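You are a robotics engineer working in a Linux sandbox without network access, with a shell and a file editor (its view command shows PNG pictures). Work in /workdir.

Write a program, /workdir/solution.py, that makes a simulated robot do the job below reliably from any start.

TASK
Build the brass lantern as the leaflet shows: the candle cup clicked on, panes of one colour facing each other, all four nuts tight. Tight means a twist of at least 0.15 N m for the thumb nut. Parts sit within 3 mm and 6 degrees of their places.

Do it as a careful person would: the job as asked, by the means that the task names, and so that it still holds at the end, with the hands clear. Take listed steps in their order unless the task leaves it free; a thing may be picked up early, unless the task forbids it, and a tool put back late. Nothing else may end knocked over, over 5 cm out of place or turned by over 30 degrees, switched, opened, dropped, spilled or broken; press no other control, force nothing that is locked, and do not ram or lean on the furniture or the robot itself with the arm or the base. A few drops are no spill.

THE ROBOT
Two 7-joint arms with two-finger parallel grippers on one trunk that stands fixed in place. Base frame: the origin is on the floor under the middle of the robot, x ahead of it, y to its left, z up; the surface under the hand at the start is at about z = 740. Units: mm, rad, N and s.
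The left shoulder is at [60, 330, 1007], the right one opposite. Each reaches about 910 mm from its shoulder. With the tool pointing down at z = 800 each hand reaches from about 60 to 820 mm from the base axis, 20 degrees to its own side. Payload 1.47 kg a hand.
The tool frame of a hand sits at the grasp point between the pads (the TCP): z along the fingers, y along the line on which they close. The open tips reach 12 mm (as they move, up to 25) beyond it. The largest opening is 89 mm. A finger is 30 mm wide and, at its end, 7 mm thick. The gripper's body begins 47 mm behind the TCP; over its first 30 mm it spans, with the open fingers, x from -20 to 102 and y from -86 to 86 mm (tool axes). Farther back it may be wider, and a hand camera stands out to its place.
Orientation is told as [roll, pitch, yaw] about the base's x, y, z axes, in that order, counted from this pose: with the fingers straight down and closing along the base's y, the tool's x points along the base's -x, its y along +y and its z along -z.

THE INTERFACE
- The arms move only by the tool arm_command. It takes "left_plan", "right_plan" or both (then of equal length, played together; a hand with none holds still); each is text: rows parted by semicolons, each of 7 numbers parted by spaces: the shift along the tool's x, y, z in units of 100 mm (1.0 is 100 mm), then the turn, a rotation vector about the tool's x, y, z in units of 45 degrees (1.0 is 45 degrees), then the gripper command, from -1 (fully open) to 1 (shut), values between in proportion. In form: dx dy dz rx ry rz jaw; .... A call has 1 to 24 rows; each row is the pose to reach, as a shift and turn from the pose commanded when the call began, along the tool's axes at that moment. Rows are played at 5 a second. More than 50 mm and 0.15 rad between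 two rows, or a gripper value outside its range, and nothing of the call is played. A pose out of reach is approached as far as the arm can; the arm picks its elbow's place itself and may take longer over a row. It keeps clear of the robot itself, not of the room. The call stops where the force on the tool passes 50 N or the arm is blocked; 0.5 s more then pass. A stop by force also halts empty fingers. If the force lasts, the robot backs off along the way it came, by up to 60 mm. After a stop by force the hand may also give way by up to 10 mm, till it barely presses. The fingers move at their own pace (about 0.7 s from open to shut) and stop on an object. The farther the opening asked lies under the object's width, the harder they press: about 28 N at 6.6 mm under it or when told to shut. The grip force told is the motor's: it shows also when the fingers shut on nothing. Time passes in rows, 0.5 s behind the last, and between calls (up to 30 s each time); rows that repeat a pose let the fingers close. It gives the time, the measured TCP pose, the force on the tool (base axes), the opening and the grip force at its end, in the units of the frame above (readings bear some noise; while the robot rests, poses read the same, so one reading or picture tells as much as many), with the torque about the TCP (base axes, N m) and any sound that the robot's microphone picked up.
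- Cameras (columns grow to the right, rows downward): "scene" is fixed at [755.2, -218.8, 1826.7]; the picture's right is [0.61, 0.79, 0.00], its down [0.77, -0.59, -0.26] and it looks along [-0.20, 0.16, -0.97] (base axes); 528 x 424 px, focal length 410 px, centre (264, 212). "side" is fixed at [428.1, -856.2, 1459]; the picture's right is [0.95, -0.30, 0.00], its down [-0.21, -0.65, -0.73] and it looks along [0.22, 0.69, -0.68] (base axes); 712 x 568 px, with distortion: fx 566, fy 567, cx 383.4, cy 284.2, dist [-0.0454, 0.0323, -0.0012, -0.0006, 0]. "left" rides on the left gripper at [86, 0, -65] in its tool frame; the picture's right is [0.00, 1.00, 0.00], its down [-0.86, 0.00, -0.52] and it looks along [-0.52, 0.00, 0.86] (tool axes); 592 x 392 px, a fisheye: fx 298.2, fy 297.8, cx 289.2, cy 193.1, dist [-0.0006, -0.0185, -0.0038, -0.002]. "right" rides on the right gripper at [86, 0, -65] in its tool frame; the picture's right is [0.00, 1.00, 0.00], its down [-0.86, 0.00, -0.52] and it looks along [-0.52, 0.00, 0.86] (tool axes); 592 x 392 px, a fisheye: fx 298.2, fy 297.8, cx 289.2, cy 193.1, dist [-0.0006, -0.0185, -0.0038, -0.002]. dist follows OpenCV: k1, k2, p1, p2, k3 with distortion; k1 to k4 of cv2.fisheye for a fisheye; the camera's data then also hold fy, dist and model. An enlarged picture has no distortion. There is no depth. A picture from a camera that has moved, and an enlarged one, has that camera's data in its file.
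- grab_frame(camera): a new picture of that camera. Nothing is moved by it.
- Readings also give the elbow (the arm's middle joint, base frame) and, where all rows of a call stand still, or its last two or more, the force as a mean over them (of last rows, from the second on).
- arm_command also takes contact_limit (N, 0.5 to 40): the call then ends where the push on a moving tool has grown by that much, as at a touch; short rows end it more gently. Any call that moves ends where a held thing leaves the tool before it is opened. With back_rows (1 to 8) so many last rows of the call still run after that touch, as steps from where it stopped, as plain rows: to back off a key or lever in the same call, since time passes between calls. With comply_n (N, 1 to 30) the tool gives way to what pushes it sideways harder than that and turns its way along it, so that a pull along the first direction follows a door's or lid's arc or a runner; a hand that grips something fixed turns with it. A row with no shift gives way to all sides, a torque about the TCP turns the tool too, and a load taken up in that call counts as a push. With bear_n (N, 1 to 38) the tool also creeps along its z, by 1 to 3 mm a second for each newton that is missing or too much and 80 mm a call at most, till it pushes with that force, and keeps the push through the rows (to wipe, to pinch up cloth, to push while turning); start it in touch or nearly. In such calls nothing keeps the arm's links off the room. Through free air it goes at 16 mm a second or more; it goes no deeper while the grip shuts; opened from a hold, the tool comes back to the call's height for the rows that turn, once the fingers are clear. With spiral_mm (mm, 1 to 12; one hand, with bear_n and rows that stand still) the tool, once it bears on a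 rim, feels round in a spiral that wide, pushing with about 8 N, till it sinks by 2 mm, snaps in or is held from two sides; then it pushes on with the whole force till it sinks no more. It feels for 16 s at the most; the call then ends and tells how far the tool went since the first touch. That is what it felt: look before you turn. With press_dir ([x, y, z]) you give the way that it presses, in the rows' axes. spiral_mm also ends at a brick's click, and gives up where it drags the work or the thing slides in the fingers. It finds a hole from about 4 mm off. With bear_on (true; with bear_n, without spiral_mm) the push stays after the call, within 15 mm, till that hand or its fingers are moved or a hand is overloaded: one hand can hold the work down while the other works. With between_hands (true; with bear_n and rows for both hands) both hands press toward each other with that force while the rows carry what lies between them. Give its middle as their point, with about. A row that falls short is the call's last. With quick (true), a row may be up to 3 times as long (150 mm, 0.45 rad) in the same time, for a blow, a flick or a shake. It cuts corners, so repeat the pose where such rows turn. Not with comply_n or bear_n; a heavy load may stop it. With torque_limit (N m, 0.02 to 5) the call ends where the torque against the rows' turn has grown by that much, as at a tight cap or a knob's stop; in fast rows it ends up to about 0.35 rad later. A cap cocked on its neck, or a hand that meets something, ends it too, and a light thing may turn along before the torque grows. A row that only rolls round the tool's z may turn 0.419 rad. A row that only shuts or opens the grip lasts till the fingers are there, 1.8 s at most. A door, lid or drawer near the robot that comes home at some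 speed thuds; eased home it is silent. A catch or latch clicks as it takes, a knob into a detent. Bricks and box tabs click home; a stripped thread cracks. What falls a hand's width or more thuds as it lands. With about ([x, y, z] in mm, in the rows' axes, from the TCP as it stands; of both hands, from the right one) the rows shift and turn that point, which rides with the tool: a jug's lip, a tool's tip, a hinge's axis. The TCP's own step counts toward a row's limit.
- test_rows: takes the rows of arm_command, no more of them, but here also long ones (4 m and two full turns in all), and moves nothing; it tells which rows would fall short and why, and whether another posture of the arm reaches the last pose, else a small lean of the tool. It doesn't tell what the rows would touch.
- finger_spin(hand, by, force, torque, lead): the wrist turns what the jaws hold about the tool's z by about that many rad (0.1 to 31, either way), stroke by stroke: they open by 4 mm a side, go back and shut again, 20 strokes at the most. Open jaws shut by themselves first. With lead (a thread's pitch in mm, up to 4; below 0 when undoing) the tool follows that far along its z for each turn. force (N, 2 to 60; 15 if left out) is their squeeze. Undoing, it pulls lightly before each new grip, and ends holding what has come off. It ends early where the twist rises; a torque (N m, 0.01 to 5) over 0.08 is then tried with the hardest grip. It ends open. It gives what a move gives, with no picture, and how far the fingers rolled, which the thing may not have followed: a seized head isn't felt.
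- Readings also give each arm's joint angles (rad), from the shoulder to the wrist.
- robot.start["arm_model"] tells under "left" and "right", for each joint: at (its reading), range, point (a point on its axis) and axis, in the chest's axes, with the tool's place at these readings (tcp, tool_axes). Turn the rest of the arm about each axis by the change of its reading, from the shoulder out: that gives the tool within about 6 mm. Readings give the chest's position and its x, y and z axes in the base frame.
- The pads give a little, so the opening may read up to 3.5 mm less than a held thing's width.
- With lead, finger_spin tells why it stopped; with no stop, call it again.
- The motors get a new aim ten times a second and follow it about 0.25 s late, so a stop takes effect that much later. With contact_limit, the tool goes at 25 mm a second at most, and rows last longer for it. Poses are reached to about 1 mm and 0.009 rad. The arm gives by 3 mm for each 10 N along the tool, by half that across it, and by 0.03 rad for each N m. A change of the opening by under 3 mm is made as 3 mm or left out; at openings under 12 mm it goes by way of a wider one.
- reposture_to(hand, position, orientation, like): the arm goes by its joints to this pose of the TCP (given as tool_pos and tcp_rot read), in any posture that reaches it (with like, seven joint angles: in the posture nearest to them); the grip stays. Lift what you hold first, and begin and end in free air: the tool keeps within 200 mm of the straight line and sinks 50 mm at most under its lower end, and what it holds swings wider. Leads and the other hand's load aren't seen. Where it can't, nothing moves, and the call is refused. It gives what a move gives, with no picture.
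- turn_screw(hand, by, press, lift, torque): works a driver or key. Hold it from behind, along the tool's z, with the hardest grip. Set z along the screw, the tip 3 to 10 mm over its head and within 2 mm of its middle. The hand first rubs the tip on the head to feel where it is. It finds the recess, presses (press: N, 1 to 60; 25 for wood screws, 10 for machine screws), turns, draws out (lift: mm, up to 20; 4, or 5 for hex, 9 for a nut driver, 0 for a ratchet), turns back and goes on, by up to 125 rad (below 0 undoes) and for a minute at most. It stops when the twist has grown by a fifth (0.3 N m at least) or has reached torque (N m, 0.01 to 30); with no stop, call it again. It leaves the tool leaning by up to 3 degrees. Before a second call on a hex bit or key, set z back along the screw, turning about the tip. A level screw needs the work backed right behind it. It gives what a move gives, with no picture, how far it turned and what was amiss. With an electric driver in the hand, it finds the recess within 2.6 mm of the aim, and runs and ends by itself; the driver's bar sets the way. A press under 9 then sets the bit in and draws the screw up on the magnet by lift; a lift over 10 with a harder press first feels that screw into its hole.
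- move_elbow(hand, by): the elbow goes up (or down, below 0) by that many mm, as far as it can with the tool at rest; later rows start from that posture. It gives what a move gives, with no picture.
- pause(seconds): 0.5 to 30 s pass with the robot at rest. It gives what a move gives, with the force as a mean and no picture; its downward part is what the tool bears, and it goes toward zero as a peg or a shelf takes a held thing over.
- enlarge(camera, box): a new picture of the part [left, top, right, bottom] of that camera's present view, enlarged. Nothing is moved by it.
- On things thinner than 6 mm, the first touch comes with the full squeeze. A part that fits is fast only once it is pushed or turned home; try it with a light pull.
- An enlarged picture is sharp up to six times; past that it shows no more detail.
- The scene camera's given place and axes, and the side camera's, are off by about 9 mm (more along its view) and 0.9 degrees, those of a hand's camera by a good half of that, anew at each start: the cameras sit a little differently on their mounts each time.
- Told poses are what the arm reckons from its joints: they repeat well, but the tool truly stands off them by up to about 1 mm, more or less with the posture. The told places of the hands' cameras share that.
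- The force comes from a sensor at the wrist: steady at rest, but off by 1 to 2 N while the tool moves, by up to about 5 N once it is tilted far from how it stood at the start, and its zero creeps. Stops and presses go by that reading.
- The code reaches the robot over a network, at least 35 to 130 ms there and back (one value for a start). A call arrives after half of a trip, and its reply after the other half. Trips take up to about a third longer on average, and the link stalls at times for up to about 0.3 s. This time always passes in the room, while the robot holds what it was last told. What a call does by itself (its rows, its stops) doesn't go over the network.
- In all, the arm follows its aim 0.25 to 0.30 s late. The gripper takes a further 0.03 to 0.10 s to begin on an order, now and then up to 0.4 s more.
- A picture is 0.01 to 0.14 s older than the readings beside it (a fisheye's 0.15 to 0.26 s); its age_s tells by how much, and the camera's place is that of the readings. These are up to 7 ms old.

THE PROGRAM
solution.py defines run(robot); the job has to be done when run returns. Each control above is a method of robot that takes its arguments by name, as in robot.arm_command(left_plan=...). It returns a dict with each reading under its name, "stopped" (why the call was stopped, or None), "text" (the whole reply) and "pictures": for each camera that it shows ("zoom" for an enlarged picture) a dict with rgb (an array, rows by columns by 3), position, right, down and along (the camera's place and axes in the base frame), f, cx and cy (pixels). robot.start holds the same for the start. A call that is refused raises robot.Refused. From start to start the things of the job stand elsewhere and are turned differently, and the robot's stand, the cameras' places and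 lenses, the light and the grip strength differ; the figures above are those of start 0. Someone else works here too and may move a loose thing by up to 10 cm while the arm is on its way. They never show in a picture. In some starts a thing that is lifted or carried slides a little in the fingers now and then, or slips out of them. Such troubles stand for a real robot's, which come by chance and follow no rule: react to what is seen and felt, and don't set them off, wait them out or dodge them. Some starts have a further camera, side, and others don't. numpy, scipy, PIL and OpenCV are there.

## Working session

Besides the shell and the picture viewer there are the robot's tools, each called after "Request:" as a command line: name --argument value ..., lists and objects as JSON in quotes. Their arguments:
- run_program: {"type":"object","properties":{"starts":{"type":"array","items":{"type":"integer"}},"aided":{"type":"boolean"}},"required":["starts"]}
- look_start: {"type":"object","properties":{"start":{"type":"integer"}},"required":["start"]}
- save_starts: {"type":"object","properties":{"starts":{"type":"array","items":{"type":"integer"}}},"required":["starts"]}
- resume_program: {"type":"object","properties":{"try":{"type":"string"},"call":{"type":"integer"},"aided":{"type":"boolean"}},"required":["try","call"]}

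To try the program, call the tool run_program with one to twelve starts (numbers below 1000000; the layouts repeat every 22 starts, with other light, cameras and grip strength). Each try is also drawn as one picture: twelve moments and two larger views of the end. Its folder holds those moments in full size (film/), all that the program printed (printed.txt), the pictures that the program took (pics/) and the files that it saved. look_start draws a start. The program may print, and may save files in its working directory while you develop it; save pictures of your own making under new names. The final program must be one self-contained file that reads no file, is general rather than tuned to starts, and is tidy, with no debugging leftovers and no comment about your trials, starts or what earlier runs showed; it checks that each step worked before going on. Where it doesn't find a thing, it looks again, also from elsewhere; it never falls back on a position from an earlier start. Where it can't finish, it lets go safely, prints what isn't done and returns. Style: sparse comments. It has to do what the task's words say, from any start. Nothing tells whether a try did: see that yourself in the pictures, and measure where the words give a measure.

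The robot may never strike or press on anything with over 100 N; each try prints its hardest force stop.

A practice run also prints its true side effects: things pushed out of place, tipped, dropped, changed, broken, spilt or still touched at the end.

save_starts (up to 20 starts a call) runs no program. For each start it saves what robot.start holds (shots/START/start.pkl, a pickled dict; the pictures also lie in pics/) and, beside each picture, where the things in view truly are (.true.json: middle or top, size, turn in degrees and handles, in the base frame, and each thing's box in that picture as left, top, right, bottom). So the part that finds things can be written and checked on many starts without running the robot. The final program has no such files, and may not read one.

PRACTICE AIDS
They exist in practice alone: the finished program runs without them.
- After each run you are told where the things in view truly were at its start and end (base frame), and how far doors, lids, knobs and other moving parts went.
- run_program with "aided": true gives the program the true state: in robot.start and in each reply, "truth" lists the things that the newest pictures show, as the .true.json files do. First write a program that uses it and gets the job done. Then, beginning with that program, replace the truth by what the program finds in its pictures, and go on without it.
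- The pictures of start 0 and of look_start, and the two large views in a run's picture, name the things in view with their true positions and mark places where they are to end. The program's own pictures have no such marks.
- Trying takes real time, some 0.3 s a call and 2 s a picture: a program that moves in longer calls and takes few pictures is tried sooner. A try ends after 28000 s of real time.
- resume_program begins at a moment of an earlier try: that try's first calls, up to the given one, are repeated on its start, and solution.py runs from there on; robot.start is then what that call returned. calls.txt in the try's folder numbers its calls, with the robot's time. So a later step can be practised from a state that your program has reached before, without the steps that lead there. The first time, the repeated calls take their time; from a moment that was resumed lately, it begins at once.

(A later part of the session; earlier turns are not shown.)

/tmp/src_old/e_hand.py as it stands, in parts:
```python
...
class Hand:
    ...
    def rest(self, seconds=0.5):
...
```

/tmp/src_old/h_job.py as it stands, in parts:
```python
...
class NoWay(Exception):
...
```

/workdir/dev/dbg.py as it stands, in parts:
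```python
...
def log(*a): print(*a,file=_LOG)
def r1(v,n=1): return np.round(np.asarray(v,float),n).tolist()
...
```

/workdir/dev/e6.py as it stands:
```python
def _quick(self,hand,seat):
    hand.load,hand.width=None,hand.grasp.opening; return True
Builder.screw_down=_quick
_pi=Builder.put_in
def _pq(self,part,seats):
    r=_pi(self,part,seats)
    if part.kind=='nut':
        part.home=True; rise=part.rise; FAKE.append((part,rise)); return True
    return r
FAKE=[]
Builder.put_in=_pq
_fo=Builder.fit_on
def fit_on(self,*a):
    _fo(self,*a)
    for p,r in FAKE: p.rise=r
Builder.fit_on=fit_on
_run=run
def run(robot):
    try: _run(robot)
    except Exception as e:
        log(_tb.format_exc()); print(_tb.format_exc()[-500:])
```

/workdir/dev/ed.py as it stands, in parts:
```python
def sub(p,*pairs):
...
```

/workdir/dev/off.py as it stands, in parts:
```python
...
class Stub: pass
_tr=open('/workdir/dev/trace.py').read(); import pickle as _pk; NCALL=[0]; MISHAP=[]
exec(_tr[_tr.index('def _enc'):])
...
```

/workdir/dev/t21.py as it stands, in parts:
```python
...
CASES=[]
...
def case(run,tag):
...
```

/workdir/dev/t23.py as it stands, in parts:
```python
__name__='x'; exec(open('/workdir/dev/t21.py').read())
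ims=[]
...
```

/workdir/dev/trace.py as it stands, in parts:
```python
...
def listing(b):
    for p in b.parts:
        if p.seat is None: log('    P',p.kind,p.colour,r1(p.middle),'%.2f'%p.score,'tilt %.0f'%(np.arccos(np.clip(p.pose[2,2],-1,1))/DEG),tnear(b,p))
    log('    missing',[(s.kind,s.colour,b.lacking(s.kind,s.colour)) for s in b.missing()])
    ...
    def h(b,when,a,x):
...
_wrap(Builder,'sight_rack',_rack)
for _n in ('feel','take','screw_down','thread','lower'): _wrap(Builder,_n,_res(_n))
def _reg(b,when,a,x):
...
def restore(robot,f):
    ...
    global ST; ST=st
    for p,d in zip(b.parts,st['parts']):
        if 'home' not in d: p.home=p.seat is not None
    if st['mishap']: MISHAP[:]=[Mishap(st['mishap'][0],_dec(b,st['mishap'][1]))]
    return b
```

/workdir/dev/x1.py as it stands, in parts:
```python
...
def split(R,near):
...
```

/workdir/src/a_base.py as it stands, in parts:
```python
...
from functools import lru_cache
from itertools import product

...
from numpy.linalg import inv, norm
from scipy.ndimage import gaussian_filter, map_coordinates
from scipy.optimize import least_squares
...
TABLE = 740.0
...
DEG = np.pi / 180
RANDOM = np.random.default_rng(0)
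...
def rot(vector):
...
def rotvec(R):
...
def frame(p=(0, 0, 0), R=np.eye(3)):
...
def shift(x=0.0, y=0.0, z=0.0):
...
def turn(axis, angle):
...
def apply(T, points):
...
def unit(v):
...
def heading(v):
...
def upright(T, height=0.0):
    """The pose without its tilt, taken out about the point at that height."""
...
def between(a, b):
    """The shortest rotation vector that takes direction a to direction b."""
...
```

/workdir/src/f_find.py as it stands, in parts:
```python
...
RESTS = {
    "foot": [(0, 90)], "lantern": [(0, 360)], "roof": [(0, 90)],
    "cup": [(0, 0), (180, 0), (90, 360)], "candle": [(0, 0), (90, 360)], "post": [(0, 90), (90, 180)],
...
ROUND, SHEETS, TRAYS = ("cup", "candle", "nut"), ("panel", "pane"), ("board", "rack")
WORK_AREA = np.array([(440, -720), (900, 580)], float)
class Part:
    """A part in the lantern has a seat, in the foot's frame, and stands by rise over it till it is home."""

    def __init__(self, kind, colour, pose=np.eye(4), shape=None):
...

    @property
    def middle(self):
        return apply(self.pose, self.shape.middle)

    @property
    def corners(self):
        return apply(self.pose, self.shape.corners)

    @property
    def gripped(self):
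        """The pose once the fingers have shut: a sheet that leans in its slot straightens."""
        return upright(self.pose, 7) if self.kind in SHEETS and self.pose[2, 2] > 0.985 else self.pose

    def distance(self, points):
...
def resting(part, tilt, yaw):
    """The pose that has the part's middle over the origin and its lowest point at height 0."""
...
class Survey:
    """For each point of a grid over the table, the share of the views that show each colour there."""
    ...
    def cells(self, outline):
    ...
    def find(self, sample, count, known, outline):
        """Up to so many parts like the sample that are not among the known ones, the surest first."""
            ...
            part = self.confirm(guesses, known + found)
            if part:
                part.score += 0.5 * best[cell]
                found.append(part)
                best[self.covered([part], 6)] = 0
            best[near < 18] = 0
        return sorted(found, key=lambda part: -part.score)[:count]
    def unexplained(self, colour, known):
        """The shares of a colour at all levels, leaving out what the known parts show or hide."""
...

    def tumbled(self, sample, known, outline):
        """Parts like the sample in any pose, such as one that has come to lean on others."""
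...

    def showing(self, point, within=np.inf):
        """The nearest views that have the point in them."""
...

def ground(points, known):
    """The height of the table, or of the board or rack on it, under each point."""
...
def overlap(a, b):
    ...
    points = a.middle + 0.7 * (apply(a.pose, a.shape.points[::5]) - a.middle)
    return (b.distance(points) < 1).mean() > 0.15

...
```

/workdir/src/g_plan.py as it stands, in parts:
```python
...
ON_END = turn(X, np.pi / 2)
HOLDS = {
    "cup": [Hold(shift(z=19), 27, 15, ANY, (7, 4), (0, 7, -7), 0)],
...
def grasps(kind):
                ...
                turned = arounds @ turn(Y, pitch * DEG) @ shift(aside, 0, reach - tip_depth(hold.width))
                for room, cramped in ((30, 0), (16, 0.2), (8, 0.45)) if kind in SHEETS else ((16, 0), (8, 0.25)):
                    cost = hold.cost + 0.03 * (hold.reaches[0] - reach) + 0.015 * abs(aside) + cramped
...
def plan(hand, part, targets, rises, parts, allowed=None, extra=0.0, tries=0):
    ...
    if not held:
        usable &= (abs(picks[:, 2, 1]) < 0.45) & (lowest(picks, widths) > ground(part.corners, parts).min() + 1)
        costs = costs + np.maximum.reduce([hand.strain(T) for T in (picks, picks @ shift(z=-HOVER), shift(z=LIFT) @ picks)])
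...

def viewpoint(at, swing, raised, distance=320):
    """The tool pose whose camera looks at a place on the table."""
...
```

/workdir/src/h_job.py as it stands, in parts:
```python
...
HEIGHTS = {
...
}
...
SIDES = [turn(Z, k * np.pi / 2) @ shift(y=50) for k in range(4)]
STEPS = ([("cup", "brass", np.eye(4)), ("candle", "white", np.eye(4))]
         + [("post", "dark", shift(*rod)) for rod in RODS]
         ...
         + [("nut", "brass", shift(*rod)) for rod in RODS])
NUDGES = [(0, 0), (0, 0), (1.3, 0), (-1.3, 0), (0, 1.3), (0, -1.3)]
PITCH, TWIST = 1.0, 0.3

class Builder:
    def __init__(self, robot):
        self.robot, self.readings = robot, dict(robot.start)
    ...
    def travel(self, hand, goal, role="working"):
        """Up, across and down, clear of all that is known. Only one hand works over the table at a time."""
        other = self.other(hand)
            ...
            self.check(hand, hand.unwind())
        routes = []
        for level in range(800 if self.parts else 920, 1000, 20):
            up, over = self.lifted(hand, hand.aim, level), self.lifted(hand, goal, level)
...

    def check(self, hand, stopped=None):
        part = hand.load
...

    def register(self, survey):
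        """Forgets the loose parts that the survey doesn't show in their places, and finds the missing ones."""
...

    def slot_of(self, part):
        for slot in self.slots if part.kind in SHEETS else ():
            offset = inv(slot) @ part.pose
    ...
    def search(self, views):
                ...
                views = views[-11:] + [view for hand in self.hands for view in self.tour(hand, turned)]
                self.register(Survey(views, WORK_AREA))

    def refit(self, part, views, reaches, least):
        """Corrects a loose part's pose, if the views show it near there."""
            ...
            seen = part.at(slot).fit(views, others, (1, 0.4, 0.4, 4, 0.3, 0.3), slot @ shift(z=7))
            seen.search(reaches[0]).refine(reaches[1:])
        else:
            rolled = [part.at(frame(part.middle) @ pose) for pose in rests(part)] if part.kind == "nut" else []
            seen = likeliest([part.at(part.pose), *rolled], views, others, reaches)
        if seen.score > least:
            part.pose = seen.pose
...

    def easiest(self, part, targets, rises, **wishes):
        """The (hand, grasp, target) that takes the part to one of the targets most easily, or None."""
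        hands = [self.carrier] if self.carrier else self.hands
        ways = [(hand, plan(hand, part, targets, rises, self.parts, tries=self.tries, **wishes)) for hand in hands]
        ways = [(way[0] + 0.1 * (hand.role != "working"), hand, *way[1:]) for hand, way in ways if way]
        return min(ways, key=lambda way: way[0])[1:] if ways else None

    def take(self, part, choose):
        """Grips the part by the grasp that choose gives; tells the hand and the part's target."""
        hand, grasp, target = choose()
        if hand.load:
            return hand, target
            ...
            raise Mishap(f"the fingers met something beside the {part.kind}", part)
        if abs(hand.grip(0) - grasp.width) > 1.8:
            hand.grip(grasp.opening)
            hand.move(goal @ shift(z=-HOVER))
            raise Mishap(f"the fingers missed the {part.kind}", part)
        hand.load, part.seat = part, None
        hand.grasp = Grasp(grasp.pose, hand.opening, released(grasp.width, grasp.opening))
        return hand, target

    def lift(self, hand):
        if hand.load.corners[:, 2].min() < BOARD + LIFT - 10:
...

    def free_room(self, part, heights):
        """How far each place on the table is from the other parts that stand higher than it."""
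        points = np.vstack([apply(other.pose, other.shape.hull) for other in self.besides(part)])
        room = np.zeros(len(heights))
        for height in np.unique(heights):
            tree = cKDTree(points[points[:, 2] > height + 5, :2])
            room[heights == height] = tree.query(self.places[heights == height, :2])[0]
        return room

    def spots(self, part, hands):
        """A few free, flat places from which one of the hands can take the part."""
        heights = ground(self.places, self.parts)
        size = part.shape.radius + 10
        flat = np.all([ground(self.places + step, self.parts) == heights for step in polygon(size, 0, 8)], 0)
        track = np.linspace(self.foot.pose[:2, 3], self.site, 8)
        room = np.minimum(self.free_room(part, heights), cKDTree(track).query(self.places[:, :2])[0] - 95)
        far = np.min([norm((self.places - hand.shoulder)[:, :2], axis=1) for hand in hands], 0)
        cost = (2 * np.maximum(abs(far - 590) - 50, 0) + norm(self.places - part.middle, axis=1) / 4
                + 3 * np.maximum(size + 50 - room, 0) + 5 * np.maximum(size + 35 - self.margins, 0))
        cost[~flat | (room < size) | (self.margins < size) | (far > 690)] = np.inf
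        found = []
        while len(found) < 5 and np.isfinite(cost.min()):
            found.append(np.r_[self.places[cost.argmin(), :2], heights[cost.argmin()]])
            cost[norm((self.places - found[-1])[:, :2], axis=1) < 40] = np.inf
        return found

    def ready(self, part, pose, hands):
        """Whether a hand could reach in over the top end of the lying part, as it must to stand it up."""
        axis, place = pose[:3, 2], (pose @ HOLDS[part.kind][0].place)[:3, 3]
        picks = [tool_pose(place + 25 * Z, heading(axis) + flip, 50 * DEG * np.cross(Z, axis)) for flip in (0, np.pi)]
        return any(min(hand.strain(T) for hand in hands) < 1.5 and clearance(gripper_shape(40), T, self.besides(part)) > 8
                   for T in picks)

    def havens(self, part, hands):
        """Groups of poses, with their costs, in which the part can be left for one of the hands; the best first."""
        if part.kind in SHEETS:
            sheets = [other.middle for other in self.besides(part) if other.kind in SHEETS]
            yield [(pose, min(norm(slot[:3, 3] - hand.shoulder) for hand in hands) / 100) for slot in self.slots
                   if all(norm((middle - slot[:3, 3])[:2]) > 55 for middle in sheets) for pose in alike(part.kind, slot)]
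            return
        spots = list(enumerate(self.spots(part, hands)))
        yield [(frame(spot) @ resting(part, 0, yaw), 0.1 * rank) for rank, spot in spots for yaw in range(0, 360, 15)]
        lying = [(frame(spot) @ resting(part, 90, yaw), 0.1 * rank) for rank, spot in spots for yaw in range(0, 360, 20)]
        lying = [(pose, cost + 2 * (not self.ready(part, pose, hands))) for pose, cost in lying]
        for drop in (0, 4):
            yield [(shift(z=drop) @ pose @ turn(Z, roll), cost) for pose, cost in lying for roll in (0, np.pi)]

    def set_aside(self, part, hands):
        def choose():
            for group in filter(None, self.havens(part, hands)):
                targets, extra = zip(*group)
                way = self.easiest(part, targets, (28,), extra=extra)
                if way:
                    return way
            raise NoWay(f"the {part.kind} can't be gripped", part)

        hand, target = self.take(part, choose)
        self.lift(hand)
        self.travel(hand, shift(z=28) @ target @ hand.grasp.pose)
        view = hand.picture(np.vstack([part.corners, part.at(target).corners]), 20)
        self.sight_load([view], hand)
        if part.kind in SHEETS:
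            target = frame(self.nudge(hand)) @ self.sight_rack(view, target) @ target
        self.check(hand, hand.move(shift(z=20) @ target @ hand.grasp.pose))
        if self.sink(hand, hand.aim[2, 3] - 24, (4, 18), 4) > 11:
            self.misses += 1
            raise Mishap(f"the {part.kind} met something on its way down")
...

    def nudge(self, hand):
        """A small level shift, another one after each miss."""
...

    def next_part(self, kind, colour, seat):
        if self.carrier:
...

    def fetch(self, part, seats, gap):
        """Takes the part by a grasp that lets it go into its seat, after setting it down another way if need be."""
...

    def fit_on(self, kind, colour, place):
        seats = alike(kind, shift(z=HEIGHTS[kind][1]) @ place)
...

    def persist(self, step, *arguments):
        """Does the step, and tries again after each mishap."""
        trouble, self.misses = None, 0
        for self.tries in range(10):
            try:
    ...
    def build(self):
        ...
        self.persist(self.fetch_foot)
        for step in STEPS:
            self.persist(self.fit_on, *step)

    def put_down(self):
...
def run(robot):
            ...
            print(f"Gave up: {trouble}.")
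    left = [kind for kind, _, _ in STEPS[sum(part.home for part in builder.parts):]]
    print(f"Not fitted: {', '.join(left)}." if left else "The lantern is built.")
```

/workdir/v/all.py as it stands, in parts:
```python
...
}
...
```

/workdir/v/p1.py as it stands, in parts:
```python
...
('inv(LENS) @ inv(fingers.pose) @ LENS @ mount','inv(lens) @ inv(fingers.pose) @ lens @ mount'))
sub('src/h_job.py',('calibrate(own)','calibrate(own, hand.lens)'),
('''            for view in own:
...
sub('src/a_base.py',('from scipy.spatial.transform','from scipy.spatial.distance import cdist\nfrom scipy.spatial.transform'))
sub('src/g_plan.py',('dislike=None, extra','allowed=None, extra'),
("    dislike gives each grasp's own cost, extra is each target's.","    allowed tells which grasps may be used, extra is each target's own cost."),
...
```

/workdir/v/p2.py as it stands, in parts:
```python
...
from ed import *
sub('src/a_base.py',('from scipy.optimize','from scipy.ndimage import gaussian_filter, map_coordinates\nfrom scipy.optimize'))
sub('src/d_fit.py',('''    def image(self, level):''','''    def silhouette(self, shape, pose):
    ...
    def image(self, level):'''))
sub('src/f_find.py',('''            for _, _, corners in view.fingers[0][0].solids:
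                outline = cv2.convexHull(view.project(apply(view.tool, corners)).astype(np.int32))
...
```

View /workdir/v/o.jpg

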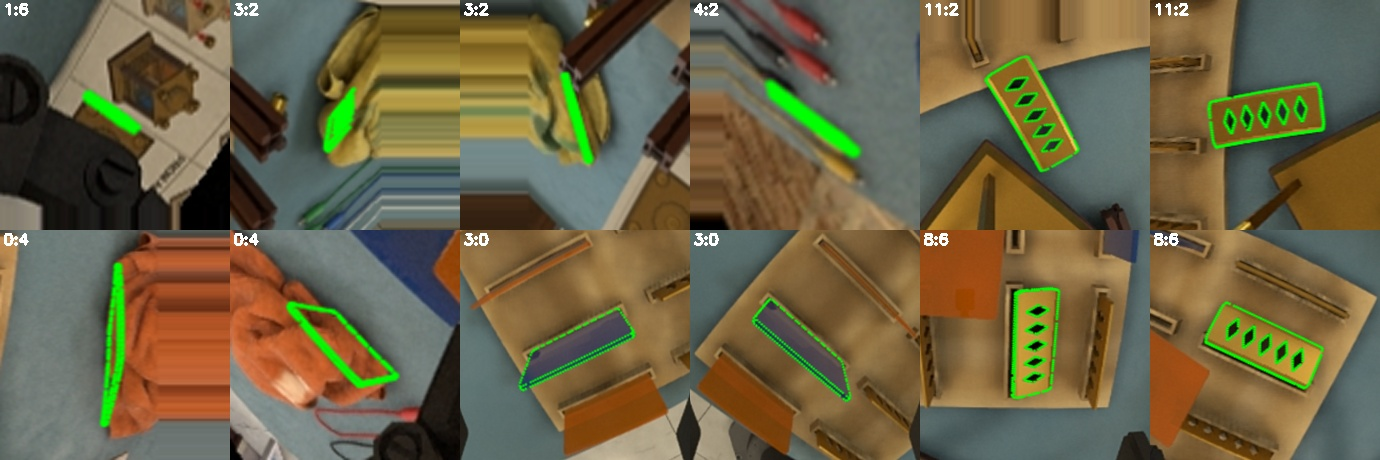

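```bash
cd /workdir; cat > v/p3.py <<'E'
import sys; sys.path.insert(0,'/workdir/dev')
from ed import *
sub('src/a_base.py',('gaussian_filter, map_coordinates','gaussian_filter, map_coordinates, maximum_filter1d'))
between('src/f_find.py','    def tumbled(self','    def showing(self','''    def tumbled(self, sample, hints, known, outline):
        """Parts like the sample in any pose, as when one leans on others; hints are parts found at rest."""
        volume, spacing = self.unexplained(sample.colour, known), np.array([self.STEP, self.STEP, self.RISE])
        origin, shape = np.r_[self.grid[0, 0], TABLE + 2], sample.shape
        points = shape.points[np.linspace(0, len(shape.points) - 1, 61).astype(int)] - shape.middle
        probes = np.vstack([points - 2.5 * unit(points), points + 7 * unit(points)])

        def match(places, turns):
            at = places[:, None] + probes @ turns.transpose(0, 2, 1)
            shares = map_coordinates(volume, np.moveaxis((at - origin) / spacing, -1, 0), order=1, mode="nearest")
            return shares @ np.repeat((1, -0.7), 61) / 61 - 0.03 * np.maximum(TABLE - 1 - at[:, :61, 2].min(1), 0)

        peaks = gaussian_filter(np.maximum(volume - 0.4, 0), shape.radius / 4 / spacing) * self.cells(outline)[..., None]
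        guesses = [hint.pose for hint in hints]
        for _ in range(4):
            place = origin + spacing * np.unravel_index(peaks.argmax(), peaks.shape)
            peaks[norm(self.grid - place[:2], axis=2) < shape.radius + 10] = 0
            if len(self.showing(place)) > 2:
                guesses += [T @ shift(*-shape.middle) for T in swarm(match, place, shape.radius)]
        found, lean = [], min(250 / shape.radius, 8)
        for guess in map(sample.at, guesses):
            views = self.showing(guess.middle)
            fit = guess.fit(views, known, (3, 3, 3, lean, lean, lean), guess.pose @ frame(shape.middle))
            part = sample.at(fit.search(2.5, 600).refine((2.5, 1.5, 1)).pose)
            part.score, part.propped = fit.score + 0.5 * match(part.middle[None], part.pose[None, :3, :3])[0] - 0.06, True
            if fit.score > 0.3 and len(views) > 2:
                found.append(part)
        return found

''')
sub('src/f_find.py',('''def ground(points, known):''','''def swarm(match, place, radius, groups=8, size=300):
    """Well matching poses near a place; the groups narrow down apart, so that look-alike poses survive."""
    turns = Rotation.from_quat(RANDOM.normal(size=(groups * size, 4)))
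    places = place + RANDOM.normal(size=(groups * size, 3)) * radius / 5
    for width in np.geomspace(radius / 6, 0.6, 14):
        order = np.argsort(-match(places, turns.as_matrix()).reshape(groups, size))
        parents = np.repeat(order[:, :size // 30] + size * np.arange(groups)[:, None], 30)
        noise = RANDOM.normal(size=(len(parents), 6)) * width
        noise[::30] = 0
        places, turns = places[parents] + noise[:, :3], Rotation.from_rotvec(noise[:, 3:] * 2 / radius) * turns[parents]
    return [frame(p, R) for p, R in zip(places[::size], turns.as_matrix()[::size])]


def ground(points, known):'''),
('''    return (b.distance(points) < 1).mean() > 0.15''','''    return (b.distance(points) < (-1 if b.kind == "foot" else 1)).mean() > 0.15'''),
('''    """A part in the lantern has a seat, in the foot's frame, and stands by rise over it till it is home."""
''','''    """A loose part is propped if it leans on others. One in the lantern has a seat, in the foot's frame,
    and stands by rise over it till it is home."""
'''),
('''        return upright(self.pose, 7) if self.kind in SHEETS and self.pose[2, 2] > 0.985 else self.pose
''','''        leans = self.kind in SHEETS and self.pose[2, 2] > 0.985 and not self.propped
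        return upright(self.pose, 7) if leans else self.pose

    @property
    def twins(self):
        """The poses that describe the part equally well; sheets and posts have no top end of their own."""
        flipped = self.pose @ frame(self.shape.middle) @ turn(X, np.pi) @ frame(-self.shape.middle)
        return [T for T in (self.pose, flipped) if T[2, 2] > -0.5] if self.kind in (*SHEETS, "post") else [self.pose]
'''))
between('src/g_plan.py','HOLDS = {','''    "roof": [''','''ON_FACE = [turn(X, side * np.pi / 2) @ shift(z=1.5) for side in (1, -1)]


def sheet_holds(height, depth):
    """By the faces at the top, by the faces at an end, and across the edges where the sheet lies flat."""
    return ([Hold(shift(z=height - depth), 3, 180, ANY, (depth, depth - 6), (0, 7, -7), 0)]
            + [Hold(shift(x, 0, height / 2), 3, 180, range(0, 360, 15), (4,), (0,), 0.6) for x in (-34, 34)]
            + [Hold(shift(x, 0, height / 2) @ face, height, 180, (0, 20, -20, 35, -35, 45, -45, 55, -55), (0,), (15, -15),
                    0.5 + abs(x) / 100) for x in (-22, 0, 22) for face in ON_FACE])


HOLDS = {
    "cup": [Hold(shift(z=19), 27, 15, ANY, (7, 4), (0, 7, -7), 0),
            Hold(shift(z=5), 38, 15, range(0, 360, 15), (6, 2), (0, 7, -7), 0.8)],
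    "candle": [Hold(shift(z=46), 21, 15, ANY, (12, 7, 3), (0, 7, -7), 0),
               Hold(shift(z=16), 21, 30, range(0, 360, 15), (7,), (0,), 1)],
    "post": [Hold(shift(z=96), 18, 90, ANY, (14, 7, 2), (0, 7, -7), 0),
             Hold(shift(z=55), 18, 90, range(0, 360, 15), (6, 0), (0,), 1)],
    "panel": sheet_holds(36, 9), "pane": sheet_holds(72, 12),
''')
sub('src/g_plan.py',('if kind in SHEETS else ((16, 0), (8, 0.25))','if hold.width < 5 else ((16, 0), (8, 0.25))'),
('(abs(picks[:, 2, 1]) < 0.45)','(abs(picks[:, 2, 1]) < 0.7)'))

H='src/h_job.py'
between(H,'STEPS = (','NUDGES =','''Step = namedtuple("Step", "kind colour place")
STEPS = ([Step("cup", "brass", np.eye(4)), Step("candle", "white", np.eye(4))]
         + [Step("post", "dark", shift(*rod)) for rod in RODS]
         + [Step("panel", "brass", side) for side in SIDES]
         + [Step("pane", colour, side) for colour, side in zip(("blue", "orange") * 2, SIDES)]
         + [Step("roof", "brass", np.eye(4))]
         + [Step("nut", "brass", shift(*rod)) for rod in RODS])
''')
sub(H,('''class Builder:
''','''def seats_of(step):
    return alike(step.kind, shift(z=HEIGHTS[step.kind][1]) @ step.place)


def fills(part, step):
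    return part.kind == step.kind and part.seat is not None and norm((part.seat - step.place)[:2, 3]) < 1


class Builder:
'''),
('''    @property
    def slots(self):''','''    @property
    def undone(self):
        return [step for step in STEPS if not any(part.home and fills(part, step) for part in self.built)]

    @property
    def due(self):
        """The steps of the leaflet's first unfinished stage; their order is free."""
        undone = self.undone
        return [step for step in undone if step.kind == undone[0].kind]

    @property
    def slots(self):'''))
between(H,'        routes = []\n','    def check(self','''        self.check(hand, hand.move(*self.route(hand, goal), still=2))

    def route(self, hand, goal):
        """Poses that lead to the goal clear of all that is known. A load is carried no higher than it need be."""
        poses, heights = [hand.aim, *hand.path([goal], 35, 0.11)], []
        for T in poses:
            if hand.load and T is not poses[0] and T is not poses[-1]:
                T = shift(z=min(hand.aim[2, 3], goal[2, 3]) - T[2, 3]) @ T
            for level in range(800 if self.parts else 920, 1000, 20):
                high = self.lifted(hand, T, level)
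                if self.room(hand, high) > 13:
                    break
            heights.append(high[2, 3])
        heights = np.minimum(np.maximum.accumulate(heights), np.maximum.accumulate(heights[::-1])[::-1])
        poses = [hand.within_reach(shift(z=height - T[2, 3]) @ T) for T, height in zip(poses, maximum_filter1d(heights, 3))]
        return [T for T in poses if min(norm(T - hand.aim), norm(T - goal)) > 0.05] + [goal]

''')
sub(H,('''        """Up, across and down, clear of all that is known. Only one hand works over the table at a time."""''','''        """Only one hand works over the table at a time."""'''),
('''        if part:
            part.pose = hand.pose @ hand.in_hand
''','''        if part:
            if stopped:
                hand.grip(0)
            part.pose = hand.pose @ hand.in_hand
'''))
between(H,'    def register(self','    def slot_of(self','''    def register(self, survey, after_mishap=False):
        """Forgets the loose parts that the survey doesn't show in their places, and finds the missing ones."""
        for part in self.besides(self.carrier and self.carrier.load, *self.built):
            views = survey.showing(part.middle, 420)
            if len(views) < 2:
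                continue
            if part.kind == "foot":
                self.find_lantern(survey)
            elif part.kind in LOOKALIKES or not self.refit(part, views, (2.5, 1.5, 1), 0.3):
                self.parts.remove(part)
        rivals = []
        for sample in self.missing():
            count = self.lacking(sample.kind, sample.colour)
            found = survey.find(sample, count + 2 * (sample.kind in LOOKALIKES), self.parts, self.outline)
            if after_mishap and sample.kind in HEIGHTS:
                found += survey.tumbled(sample, found, self.parts, self.outline)
            if sample.kind in LOOKALIKES:
                rivals += found
            else:
                self.admit(found)
        self.admit(rivals)

    def admit(self, found):
        """Takes in the surest of the parts found; a sighting that a closer look has refuted counts for less."""
        for part in found:
            part.score -= 0.12 * sum(old.kind == part.kind and norm(old.pose - part.pose) < 8 for old in self.refuted)
        for part in sorted(found, key=lambda part: -part.score):
            if part.score > 0.1 and self.lacking(part.kind, part.colour) and not any(overlap(part, old) for old in self.parts):
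                slot = self.slot_of(part)
                part.pose = part.pose if slot is None else slot
                self.parts.append(part)
                if part.propped:
                    self.note_seat(part)

    def note_seat(self, part):
        """A part may have fallen into a place of its own."""
        entry, height = HEIGHTS[part.kind]
        for step, pose in product(self.due, part.twins):
            seat = min(seats_of(step), key=lambda seat: norm(rotvec(inv(self.foot.pose @ seat) @ pose)))
            offset = inv(self.foot.pose @ seat) @ pose
            if (step[:2] == (part.kind, part.colour) and norm(offset[:2, 3]) < 3 and norm(rotvec(offset)) < 0.2
                    and offset[2, 3] < entry - height - 3):
                part.seat, part.rise = seat, max(offset[2, 3], 0)
                part.pose = self.foot.pose @ shift(z=part.rise) @ seat

''')
sub(H,('''        for slot in self.slots if part.kind in SHEETS else ():''','''        for slot in self.slots if part.kind in SHEETS and not part.propped else ():'''),
('''                self.register(Survey(views, WORK_AREA))

    def refit''','''                self.register(Survey(views, WORK_AREA), bool(self.loose("foot")))

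    def refit'''),
('''            seen.search(reaches[0]).refine(reaches[1:])
        else:
''','''            seen.search(reaches[0]).refine(reaches[1:])
        elif part.propped:
            seen = part.fit(views, others, (2, 2, 1.5, 2, 2, 2)).search(reaches[0]).refine(reaches[1:])
        else:
'''))
between(H,'    def easiest(self','    def take(self','''    def easiest(self, part, targets, rises, **wishes):
        """The (hand, grasp, target) that takes the part to one of the targets most easily, or None."""
        ways, first = [], part.pose
        for hand, part.pose in [(self.carrier, first)] if self.carrier else product(self.hands, part.twins):
            way = plan(hand, part, targets, rises, self.parts, tries=self.tries, **wishes)
            if way:
                ways.append((way[0] + 0.1 * (hand.role != "working"), part.pose, (hand, *way[1:])))
        _, part.pose, way = min(ways, key=lambda way: way[0], default=(0, first, None))
        return way

''')
sub(H,('''        if abs(hand.grip(0) - grasp.width) > 1.8:
''','''        if part.kind in SHEETS and grasp.width > 5:
            grasp = self.reach_round_edges(hand, part, grasp)
        if not max(0.55 * grasp.width, grasp.width - 3.5) < hand.grip(0) < grasp.width + 1.8:
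'''),
('''        hand.load, part.seat = part, None
''','''        hand.load, part.seat, part.propped = part, None, False
'''),
('''    def lift(self, hand):''','''    def reach_round_edges(self, hand, part, grasp):
        """Feels for what a flat sheet lies on, so that the fingertips just skim it as they shut."""
        growth = shift(z=tip_depth(grasp.width) - tip_depth(grasp.opening))
        inward = part.pose[:3, 1] * np.sign(part.pose[:3, 1] @ hand.aim[:3, 2])
        self.feel(hand, frame(7 * inward) @ hand.aim @ growth, (0, 8), 3)
        hand.move(frame(-0.2 * inward) @ hand.pose @ inv(growth))
        return grasp._replace(pose=inv(part.pose) @ hand.pose)

    def lift(self, hand):'''))
between(H,'    def ready(self','    def nudge(self','''    def ready(self, part, pose, hands):
        """Whether a hand could reach in over the end of the lying part, as it must to stand it up."""
        axis = pose[:3, 0 if part.kind in SHEETS else 2]
        place = apply(pose, part.shape.middle if part.kind in SHEETS else HOLDS[part.kind][0].place[:3, 3])
        picks = [tool_pose(place + 25 * Z, heading(axis) + flip, 50 * DEG * np.cross(Z, axis)) for flip in (0, np.pi)]
        opening = 88 if part.kind in SHEETS else 40
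        return any(min(hand.strain(T) for hand in hands) < 1.5 and clearance(gripper_shape(opening), T, self.besides(part)) > 8
                   for T in picks)

    def havens(self, part, hands):
        """Groups of poses, with their costs, in which the part can be left for one of the hands; the best first."""
        spots = list(enumerate(self.spots(part, hands)))
        if part.kind in SHEETS:
            others = [other for other in self.besides(part) if other.kind not in TRAYS]
            slots = [(slot, min(norm(slot[:3, 3] - hand.shoulder) for hand in hands) / 200) for slot in self.slots
                     if clearance(SHAPES["pane"], shift(z=14) @ slot, others) > 6]
            yield [(pose, cost) for slot, cost in slots for pose in alike(part.kind, slot)]
            yield [(slot @ turn(Z, face) @ shift(z=44) @ turn(Y, end * np.pi / 2) @ frame(-part.shape.middle), cost)
                   for slot, cost in slots for face in (0, np.pi) for end in (1, -1)]
        else:
            yield [(frame(spot) @ resting(part, 0, yaw), 0.1 * rank) for rank, spot in spots for yaw in range(0, 360, 15)]
        lying = [(frame(spot) @ resting(part, 90, yaw), 0.1 * rank) for rank, spot in spots for yaw in range(0, 360, 20)]
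        lying = [(pose, cost + 2 * (not self.ready(part, pose, hands))) for pose, cost in lying]
        for drop in (0, 6):
            yield [(shift(z=drop) @ pose @ turn(Z, roll), cost) for pose, cost in lying for roll in (0, np.pi)]

    def set_aside(self, part, hands):
        def choose():
            for group in filter(None, self.havens(part, hands)):
                targets, extra = zip(*group)
                way = self.easiest(part, targets, (28,), extra=extra)
                if way:
                    return way
            raise NoWay(f"the {part.kind} can't be gripped", part)

        hand, target = self.take(part, choose)
        self.lift(hand)
        self.travel(hand, shift(z=28) @ target @ hand.grasp.pose)
        view = hand.picture(np.vstack([part.corners, part.at(target).corners]), 20)
        self.sight_load([view], hand)
        slotted = part.kind in SHEETS and abs(target[2, 1]) < 0.5
        if slotted:
            target = frame(self.nudge(hand)) @ self.sight_rack(view, target) @ target
        self.check(hand, hand.move(shift(z=20) @ target @ hand.grasp.pose))
        if self.sink(hand, hand.aim[2, 3] - 24, (4, 18), 4 + 3 * slotted) > 11:
            self.misses += 1
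            raise Mishap(f"the {part.kind} met something on its way down")
        self.let_go(hand)
        part.propped, self.misses = slotted and target[2, 2] < 0.5, 0

    def pushes(self, part):
        """The level pushes (cost, hand, first pose, last pose) for which the shut fingers and the part have room."""
        others, points, fingers = self.besides(part), apply(part.pose, part.shape.hull), gripper_shape(0)
        snug = min(clearance(part.shape, shift(z=1) @ part.pose, others), 1) - 1.5
        for angle in heading(part.pose[:3, 0 if part.kind in SHEETS else 2]) + np.arange(0, 360, 22.5) * DEG:
            way = rot(Z * angle) @ X
            ahead, aside = (points - part.middle) @ way, abs((points - part.middle) @ np.cross(Z, way))
            rear = points[(aside < 16) & (ahead < ahead[aside < 16].min() + 4)]
            contact = part.middle + ahead[aside < 16].min() * way
            lengths = list(takewhile(lambda s: clearance(part.shape, frame(s * way + Z) @ part.pose, others) > snug,
                                     range(10, 121, 10)))
            for hand, quarter, lean, depth in product(self.hands, range(4), (0, 25), (-3, 1)):
                tips = np.r_[contact[:2] - (12, 20)[quarter % 2 == 0] * way[:2], max(rear[:, 2].min() + depth, TABLE + 1)]
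                first = tool_pose(tips, angle + quarter * np.pi / 2, lean * DEG * np.cross(Z, unit((hand.shoulder - tips) * [1, 1, 0])))
                first = first @ shift(z=-tip_depth(0))
                first = shift(z=tips[2] - apply(first, fingers.corners)[:, 2].min()) @ first
                if not lengths or np.isinf(hand.strain(first)) or clearance(fingers, shift(z=1) @ first, self.parts) < 1.5:
                    continue
                for length in lengths:
                    last, moved = frame((length + 5) * way) @ first, frame(length * way) @ part.pose
                    nearest = norm(self.places - (part.middle + length * way) * [1, 1, 0] - TABLE * Z, axis=1).argmin()
                    if (np.isinf(hand.strain(last)) or clearance(fingers, shift(z=1) @ last, others) < 1.5
                            or self.margins[nearest] < 35):
                        break
                    cramped = np.maximum(35 - self.free_room_at(part.at(moved)), 0).mean()
                    yield (cramped / 5 + hand.strain(first) + hand.strain(last) + 0.1 * depth + abs(length - 60) / 100
                           + 0.3 * self.tries * RANDOM.random(), hand, first, last)

    def free_room_at(self, part):
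        """How far each corner of the part is, seen from above, from whatever stands on the table or the trays."""
        points = np.vstack([apply(other.pose, other.shape.hull) for other in self.parts if not overlap(other, part) or True])
        return cKDTree(points[:, :2]).query(part.corners[:, :2])[0]

''')
sub('src/a_base.py',('from itertools import product','from itertools import product, takewhile'))
E
python3 v/p3.py; echo ok
```

```text
ok
```

```bash
cd /workdir; cat > v/p4.py <<'E'
import sys; sys.path.insert(0,'/workdir/dev')
from ed import *
H='src/h_job.py'
s=open('/workdir/'+H).read()
between(H,'    def pushes(self','    def nudge(self','''    def shove(self, part):
        """Pushes a part that the fingers can't get round towards the open."""
        costs, tree = self.discomfort(part, self.hands)[0], cKDTree(self.places[:, :2])
        options = []
        for hand, first, step, strain in pushes(self.hands, part, self.parts):
            place = tree.query((part.middle + step)[:2])[1]
            if self.margins[place] > 45:
                options.append((strain + costs[place] / 40 + 0.3 * self.tries * RANDOM.random(), hand, first, step))
        if not options:
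            raise Mishap(f"the {part.kind} can't be gripped or pushed", part)
        _, hand, first, step = min(options, key=lambda option: option[0])
        hand.width = 0
        self.travel(hand, shift(z=40) @ first)
        if self.feel(hand, first, (0, 15), 3) < 6:
            hand.move(frame(step + 6 * unit(step) + 0.3 * Z) @ hand.aim, stride=8, contact_limit=8)
        self.withdraw(hand)
        raise Mishap(f"the {part.kind} had to be pushed free", part)

''')
between(H,'    def free_room(self','    def ready(self','''    def free_room(self, part, heights):
        """How far each place on the table is from the other parts that stand higher than it."""
        points = np.vstack([apply(other.pose, other.shape.hull) for other in self.besides(part)])
        room = np.zeros(len(heights))
        for height in np.unique(heights):
            tree = cKDTree(points[points[:, 2] > height + 5, :2])
            room[heights == height] = tree.query(self.places[heights == height, :2])[0]
        return room

    def discomfort(self, part, hands):
        """How badly each place on the table suits the part, and whether it is flat, free and in reach."""
        heights = ground(self.places, self.parts)
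        size = part.shape.radius + 10
        flat = np.all([ground(self.places + step, self.parts) == heights for step in polygon(size, 0, 8)], 0)
        track = np.linspace(self.foot.pose[:2, 3], self.site, 8)
        room = np.minimum(self.free_room(part, heights), cKDTree(track).query(self.places[:, :2])[0] - 95)
        far = np.min([norm((self.places - hand.shoulder)[:, :2], axis=1) for hand in hands], 0)
        cost = (2 * np.maximum(abs(far - 590) - 50, 0) + norm(self.places - part.middle, axis=1) / 4
                + 3 * np.maximum(size + 50 - room, 0) + 5 * np.maximum(size + 35 - self.margins, 0))
        return cost, flat & (room > min(size, 50)) & (self.margins > min(size, 50)) & (far < 690)

    def spots(self, part, hands):
        """A few places from which one of the hands can take the part."""
        cost, usable = self.discomfort(part, hands)
        found = []
        while len(found) < 5 and usable.any():
            place = self.places[usable][cost[usable].argmin()]
            found.append(np.r_[place[:2], ground([place], self.parts)])
            usable &= norm(self.places - place, axis=1) > 40
        return found

''')
sub('src/g_plan.py',('''def viewpoint(at''','''def pushes(hands, part, parts):
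    """The level pushes (hand, first pose, step, strain) for which the shut fingers and the part have room."""
    others, fingers = [other for other in parts if other is not part], gripper_shape(0)
    points = apply(part.pose, part.shape.hull) - part.middle
    snug = min(clearance(part.shape, shift(z=1) @ part.pose, others), 1) - 1.5
    for angle in heading(part.pose[:3, 0 if part.kind in SHEETS else 2]) + np.arange(0, 360, 22.5) * DEG:
        way = rot(Z * angle) @ X
        steps = list(takewhile(lambda step: clearance(part.shape, frame(step + Z) @ part.pose, others) > snug,
                               np.outer(np.arange(10, 161, 10), way)))[1::2]
        lane = points[abs(points @ np.cross(Z, way)) < 16]
        rear = (lane @ way).min()
        height = part.middle[2] + lane[lane @ way < rear + 4, 2].min()
        for hand, quarter, lean, depth in product(hands, range(4), (0, 25), (-3, 1)) if steps else ():
            tips = part.middle + (rear - (21, 14)[quarter % 2]) * way
            first = tool_pose(tips, angle + quarter * np.pi / 2, lean * DEG * np.cross(Z, rot(Z * hand.bearing(frame(tips))) @ -X))
            first = first @ shift(z=-tip_depth(0))
            first = shift(z=max(height + depth, TABLE - 1) - apply(first, fingers.corners)[:, 2].min()) @ first
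            if np.isfinite(hand.strain(first)) and clearance(fingers, shift(z=2.5) @ first, parts) > 2.5:
                for step in takewhile(lambda step: clearance(fingers, frame(step + 2.5 * Z) @ first, others) > 2.5, steps):
                    yield hand, first, step, hand.strain(first) + hand.strain(frame(step) @ first) + 0.2 * depth


def viewpoint(at'''))
between(H,'    def next_part(self','    def fetch(self','''    def candidates(self):
        """The parts that could go in next, the most urgent first."""
        begun = [part for part in self.built if not part.home]
        if self.carrier or begun:
            return [self.carrier.load] if self.carrier else begun
        wanted = {step[:2] for step in self.due}
        if not any(self.loose(*sort) for sort in wanted):
            self.search([])
        return sorted((part for sort in wanted for part in self.loose(*sort)),
                      key=lambda part: (not part.propped, min(norm(part.middle - hand.shoulder) for hand in self.hands)))

''')
between(H,'    def fit_on(self','    def persist(self','''    def fit_next(self):
        parts = self.candidates()
        for part in parts:
            step = next(step for step in self.due if step.colour == part.colour and (part.seat is None or fills(part, step)))
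            try:
                if not any(self.put_in(part, seats_of(step)) for _ in range(2)):
                    raise Mishap(f"the {part.kind} is not home")
                part.rise = 0.0
                return
            except NoWay:
                if self.carrier or part.seat is not None:
                    raise
        if not parts:
            raise Mishap(f"no {self.due[0].kind} is to be found")
        self.shove(parts[self.tries % len(parts)])

    def recover(self, mishap):
        for hand in sorted(self.hands, key=lambda hand: hand.role == "working"):
            if hand.role == "watching" and self.tries > 2:
                self.park(hand)
            if hand.role == "working":
                if not hand.load and hand.width == 0:
                    hand.grip(hand.grasp.opening if hand.grasp else 30)
                self.withdraw(hand)
        part = mishap.part
        if part:
            views = self.look_round(part.middle)
            if part.kind in HEIGHTS and part in self.besides(self.carrier and self.carrier.load):
                self.parts.remove(part)
            self.register(Survey(views, WORK_AREA), True)
            if self.lacking(part.kind, part.colour):
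                self.search(views)

''')
sub(H,('''        for step in STEPS:
            self.persist(self.fit_on, *step)
''','''        while self.undone:
            self.persist(self.fit_next)
'''),
('for self.tries in range(10):','for self.tries in range(14):'),
('''    left = [kind for kind, _, _ in STEPS[sum(part.home for part in builder.parts):]]
''','''    left = [step.kind for step in builder.undone]
'''))
sub('dev/trace.py',("    for p,d in zip(b.parts,st['parts']):\n","    for p,d in zip(b.parts,st['parts']):\n        if 'propped' not in d: p.propped=False\n"),
("log('    P',p.kind,p.colour,","log('    P',p.kind,p.colour,'propped'*p.propped,"),
("for _n in ('feel','take','screw_down','thread','lower')","for _n in ('feel','take','screw_down','thread','lower','shove','set_aside')"))
s=open('/workdir/dev/e6.py').read()
s=s.replace('''_fo=Builder.fit_on
def fit_on(self,*a):''','''_fo=Builder.fit_next
def fit_next(self,*a):''').replace('Builder.fit_on=fit_on','Builder.fit_next=fit_next')
open('/workdir/dev/e6.py','w').write(s)
E
python3 v/p4.py; cat > dev/t24.py <<'E'
__name__='x'; exec(open('/workdir/dev/t21.py').read())
kinds=sys.argv[1].split(','); part_of=sys.argv[2:] 
extra={}
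for run,tag in CASES:
    if part_of and run.split('start')[1] not in part_of: continue
    b,e,views,odd=case(run,tag)
    if e['kind'] not in kinds: continue
    odd=[t for t in odd if all(norm(np.array(t['centre'])-c.middle)>12 for c in extra.get(run,[]))]
    b.parts+=extra.get(run,[]); keep=list(b.parts)
    if not odd or odd[-1]['centre'][2]<700: continue
    t=odd[-1]; c=np.array(t['centre']); t0=time.time()
    b.missing=lambda:[Part(e['kind'],e['colour'])]; b.lacking=lambda k,c_:1-sum(p not in keep for p in b.parts)
    b.register(Survey(views,WORK_AREA),True); new=[p for p in b.parts if p not in keep]; t1=time.time()
    head='%s %s %s t%d lost%d '%(run[9:],tag[4:],e['kind'],t['tilt'],len([p for p in keep if p not in b.parts]))
    if not new: print(head,'NOT FOUND'); continue
    p=new[0]; tb=np.arccos(np.clip(p.pose[2,2],-1,1))/DEG; head+='%s %.2f d%.1f t%.0f %.0fs '%('prop'*p.propped,p.score,norm(p.middle-c),tb,t1-t0)
    if norm(p.middle-c)>6: print(head,'WRONG'); continue
    extra.setdefault(run,[]).append(p); pickle.dump(p.pose,open(f'/workdir/runs/{run}/found_{tag}.pkl','wb'))
    b.parts=[q for q in b.parts if q is p or q not in extra[run]]
    if p.kind=='pane': b.parts=[q for q in b.parts if q.kind!='panel']
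    step=[s for s in STEPS if s[:2]==(p.kind,p.colour)][0]; seats=seats_of(step); b.tries=0
    way=b.easiest(p,[b.foot.pose@s for s in seats],(OVER_RODS-seats[0][2,3],),allowed=lambda poses:poses[:,2,2]<-0.7); res='direct'
    if not way:
        for k,g in enumerate(b.havens(p,b.hands)):
            if g:
                way=b.easiest(p,[a for a,_ in g],(28,),extra=[c for _,c in g]); res='haven%d'%k
                if way: break
    t2=time.time()
    if way: print(head,res,way[0].name,'w',way[1].width,'lean %.0f %.0f'%tuple(np.arccos(-(T@way[1].pose)[2,2])/DEG for T in(p.pose,way[2])),'%.0fs'%(t2-t1),flush=True)
    else:
        costs,tree=b.discomfort(p,b.hands)[0],cKDTree(b.places[:,:2]); o=[(s+costs[tree.query((p.middle+st)[:2])[1]]/40,h.name,r1(st,0),r1(f[:3,3],0)) for h,f,st,s in pushes(b.hands,p,b.parts) if b.margins[tree.query((p.middle+st)[:2])[1]]>45]
        print(head,'PUSH',len(o),o and min(o)[1:],'%.0fs %.0fs'%(t2-t1,time.time()-t2),flush=True)
E
(python3 dev/t24.py pane,panel 0 1 3 4 5 > v/a.txt 2>&1 & python3 dev/t24.py pane,panel 6 8 9 10 11 > v/b.txt 2>&1; wait); cat v/a.txt v/b.txt
```

```text
0 0 pane t13 lost1 prop 0.85 d0.8 t168 3s  direct left w 3.0 lean 8 10 0s
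0 2 panel t0 lost1  0.62 d1.2 t0 3s  direct left w 3.0 lean 0 0 0s
0 4 pane t3 lost1  0.73 d1.5 t0 3s  direct left w 3.0 lean 0 0 0s
0 6 panel t96 lost1  0.95 d1.6 t83 5s  haven2 left w 36.0 lean 8 0 0s
1 0 pane t126 lost0 prop 0.75 d3.2 t125 4s  PUSH 155 ('left', [-13.0, 99.0, 0.0], [713.0, 316.0, 794.0]) 0s 1s
1 2 panel t5 lost0  0.71 d1.8 t0 3s  direct left w 3.0 lean 0 0 0s
1 4 pane t18 lost1 prop 0.76 d1.1 t163 7s  direct left w 3.0 lean 12 5 0s
1 6 panel t0 lost1  0.67 d0.4 t0 3s  direct left w 3.0 lean 0 0 0s
3 0 pane t2 lost0  0.89 d1.7 t0 4s  direct left w 3.0 lean 0 0 0s
3 2 panel t90 lost2  NOT FOUND
3 4 pane t2 lost0  0.73 d0.5 t0 4s  direct left w 3.0 lean 0 0 0s
3 6 panel t9 lost0  0.62 d6.4 t0 4s  WRONG
4 2 panel t90 lost0  0.49 d235.9 t1 4s  WRONG
4 4 pane t90 lost0 prop 1.02 d1.8 t91 3s  haven1 right w 72.0 lean 35 55 0s
4 6 panel t51 lost0 prop 0.82 d3.0 t130 4s  PUSH 118 ('left', [-28.0, 29.0, 0.0], [758.0, 80.0, 800.0]) 0s 1s
5 0 pane t90 lost0  0.41 d38.5 t89 6s  WRONG
5 2 panel t67 lost1  0.85 d1.2 t111 5s  haven2 left w 36.0 lean 21 0 0s
5 4 pane t86 lost1  1.20 d0.4 t94 4s  haven2 left w 72.0 lean 6 0 0s
5 6 panel t116 lost0 prop 0.86 d0.9 t65 4s  PUSH 86 ('left', [-14.0, -14.0, 0.0], [643.0, 235.0, 787.0]) 0s 1s
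6 0 pane t56 lost0 prop 1.01 d0.9 t56 4s  PUSH 87 ('left', [-8.0, -19.0, 0.0], [751.0, 434.0, 787.0]) 0s 0s
6 2 panel t4 lost0  0.64 d2.0 t0 2s  direct left w 3.0 lean 0 0 1s
6 4 pane t7 lost0  0.72 d3.6 t0 4s  direct left w 3.0 lean 0 0 0s
6 6 panel t15 lost1 prop 0.70 d1.3 t14 4s  direct left w 3.0 lean 10 5 0s
8 0 pane t77 lost0 prop 1.17 d1.0 t104 7s  PUSH 211 ('left', [15.0, 159.0, 0.0], [594.0, 260.0, 789.0]) 1s 1s
8 2 panel t0 lost0  0.68 d0.5 t0 2s  direct left w 3.0 lean 0 0 0s
8 4 pane t85 lost0 prop 1.00 d1.0 t85 6s  haven1 left w 72.0 lean 41 35 0s
8 6 panel t117 lost0 prop 0.89 d0.8 t64 4s  PUSH 61 ('left', [15.0, 13.0, 0.0], [660.0, 159.0, 786.0]) 0s 1s
9 0 pane t90 lost0 prop 1.00 d1.2 t90 7s  haven0 left w 3.0 lean 27 70 0s
9 2 panel t98 lost2  0.95 d0.7 t85 4s  PUSH 6 ('left', [-18.0, 8.0, 0.0], [668.0, 58.0, 763.0]) 1s 1s
9 4 pane t3 lost0  0.70 d1.6 t0 4s  direct left w 3.0 lean 0 0 0s
9 6 panel t95 lost0  0.96 d1.7 t86 4s  haven2 left w 36.0 lean 7 0 0s
10 0 pane t142 lost0  0.50 d18.5 t12 3s  WRONG
10 4 pane t90 lost1 prop 0.96 d1.5 t89 2s  PUSH 78 ('left', [0.0, -80.0, 0.0], [821.0, 122.0, 766.0]) 0s 1s
/workdir/dev/t24.py:29: RuntimeWarning: invalid value encountered in arccos
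  if way: print(head,res,way[0].name,'w',way[1].width,'lean %.0f %.0f'%tuple(np.arccos(-(T@way[1].pose)[2,2])/DEG for T in(p.pose,way[2])),'%.0fs'%(t2-t1),flush=True)
10 6 panel t6 lost0  0.70 d1.4 t0 4s  direct left w 3.0 lean nan 0 0s
11 0 pane t4 lost0  0.92 d1.7 t0 3s  direct left w 3.0 lean 0 0 0s
11 2 panel t91 lost1  0.91 d1.7 t89 4s  haven2 left w 36.0 lean 6 0 1s
11 4 pane t100 lost0 prop 1.08 d1.3 t99 3s  PUSH 0 [] 1s 0s
11 6 panel t90 lost0  0.56 d28.9 t89 3s  WRONG
```

```bash
cd /workdir; cat > dev/t25.py <<'E'
__name__='x'; exec(open('/workdir/dev/t21.py').read())
for a in sys.argv[1:]:
    run,tag='018_start'+a.split(':')[0],'drop'+a.split(':')[1]
    b,e,views,odd=case(run,tag); c=np.array(odd[-1]['centre']); s=Survey(views,WORK_AREA)
    for k in range(3):
        f=s.tumbled(Part(e['kind'],e['colour']),[],b.parts,b.outline); print(a,sorted([(round(float(p.score),2),round(norm(p.middle-c))) for p in f])[::-1][:9])
    print([(p.kind,r1(p.middle,0)) for p in b.parts if norm(p.middle-c)<80])
E
python3 dev/t25.py 5:0 1:0 9:0 0:0
```

```text
5:0 [(0.85, 2), (0.83, 2), (0.83, 2), (0.56, 10), (0.54, 9), (0.51, 8), (0.48, 9), (0.45, 10)]
5:0 [(0.85, 2), (0.83, 2), (0.77, 1), (0.58, 7), (0.54, 9), (0.53, 10), (0.53, 9), (0.53, 8), (0.49, 7)]
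5:0 [(0.84, 2), (0.83, 2), (0.54, 10), (0.53, 10), (0.51, 7), (0.49, 6), (0.46, 13), (0.46, 9), (0.42, 18)]
[('rack', [653.0, 256.0, 751.0]), ('pane', [619.0, 316.0, 785.0]), ('pane', [685.0, 317.0, 785.0])]
1:0 [(0.73, 4), (0.69, 8), (0.68, 5)]
1:0 [(0.45, 12)]
1:0 [(0.73, 4), (0.72, 5), (0.69, 8), (0.68, 5)]
[('pane', [681.0, 310.0, 785.0])]
9:0 [(1.0, 1), (1.0, 1), (1.0, 1), (0.47, 11)]
9:0 [(1.0, 1), (1.0, 1), (1.0, 1), (1.0, 1), (1.0, 1)]
9:0 [(1.0, 1), (1.0, 1), (0.42, 26), (0.42, 26)]
[('rack', [644.0, 239.0, 752.0]), ('pane', [608.0, 296.0, 785.0]), ('panel', [615.0, 176.0, 767.0])]
0:0 [(0.84, 1), (0.84, 1), (0.84, 1), (0.83, 1), (0.83, 1), (0.83, 1), (0.83, 1), (0.83, 1)]
0:0 [(0.84, 1), (0.84, 1), (0.84, 1), (0.84, 1), (0.83, 1), (0.83, 1), (0.83, 1), (0.83, 1)]
0:0 [(0.84, 1), (0.84, 1), (0.84, 1), (0.83, 1), (0.83, 1), (0.83, 1), (0.83, 1), (0.65, 12)]
[('rack', [644.0, 204.0, 751.0]), ('pane', [670.0, 267.0, 785.0]), ('panel', [683.0, 147.0, 767.0])]
```

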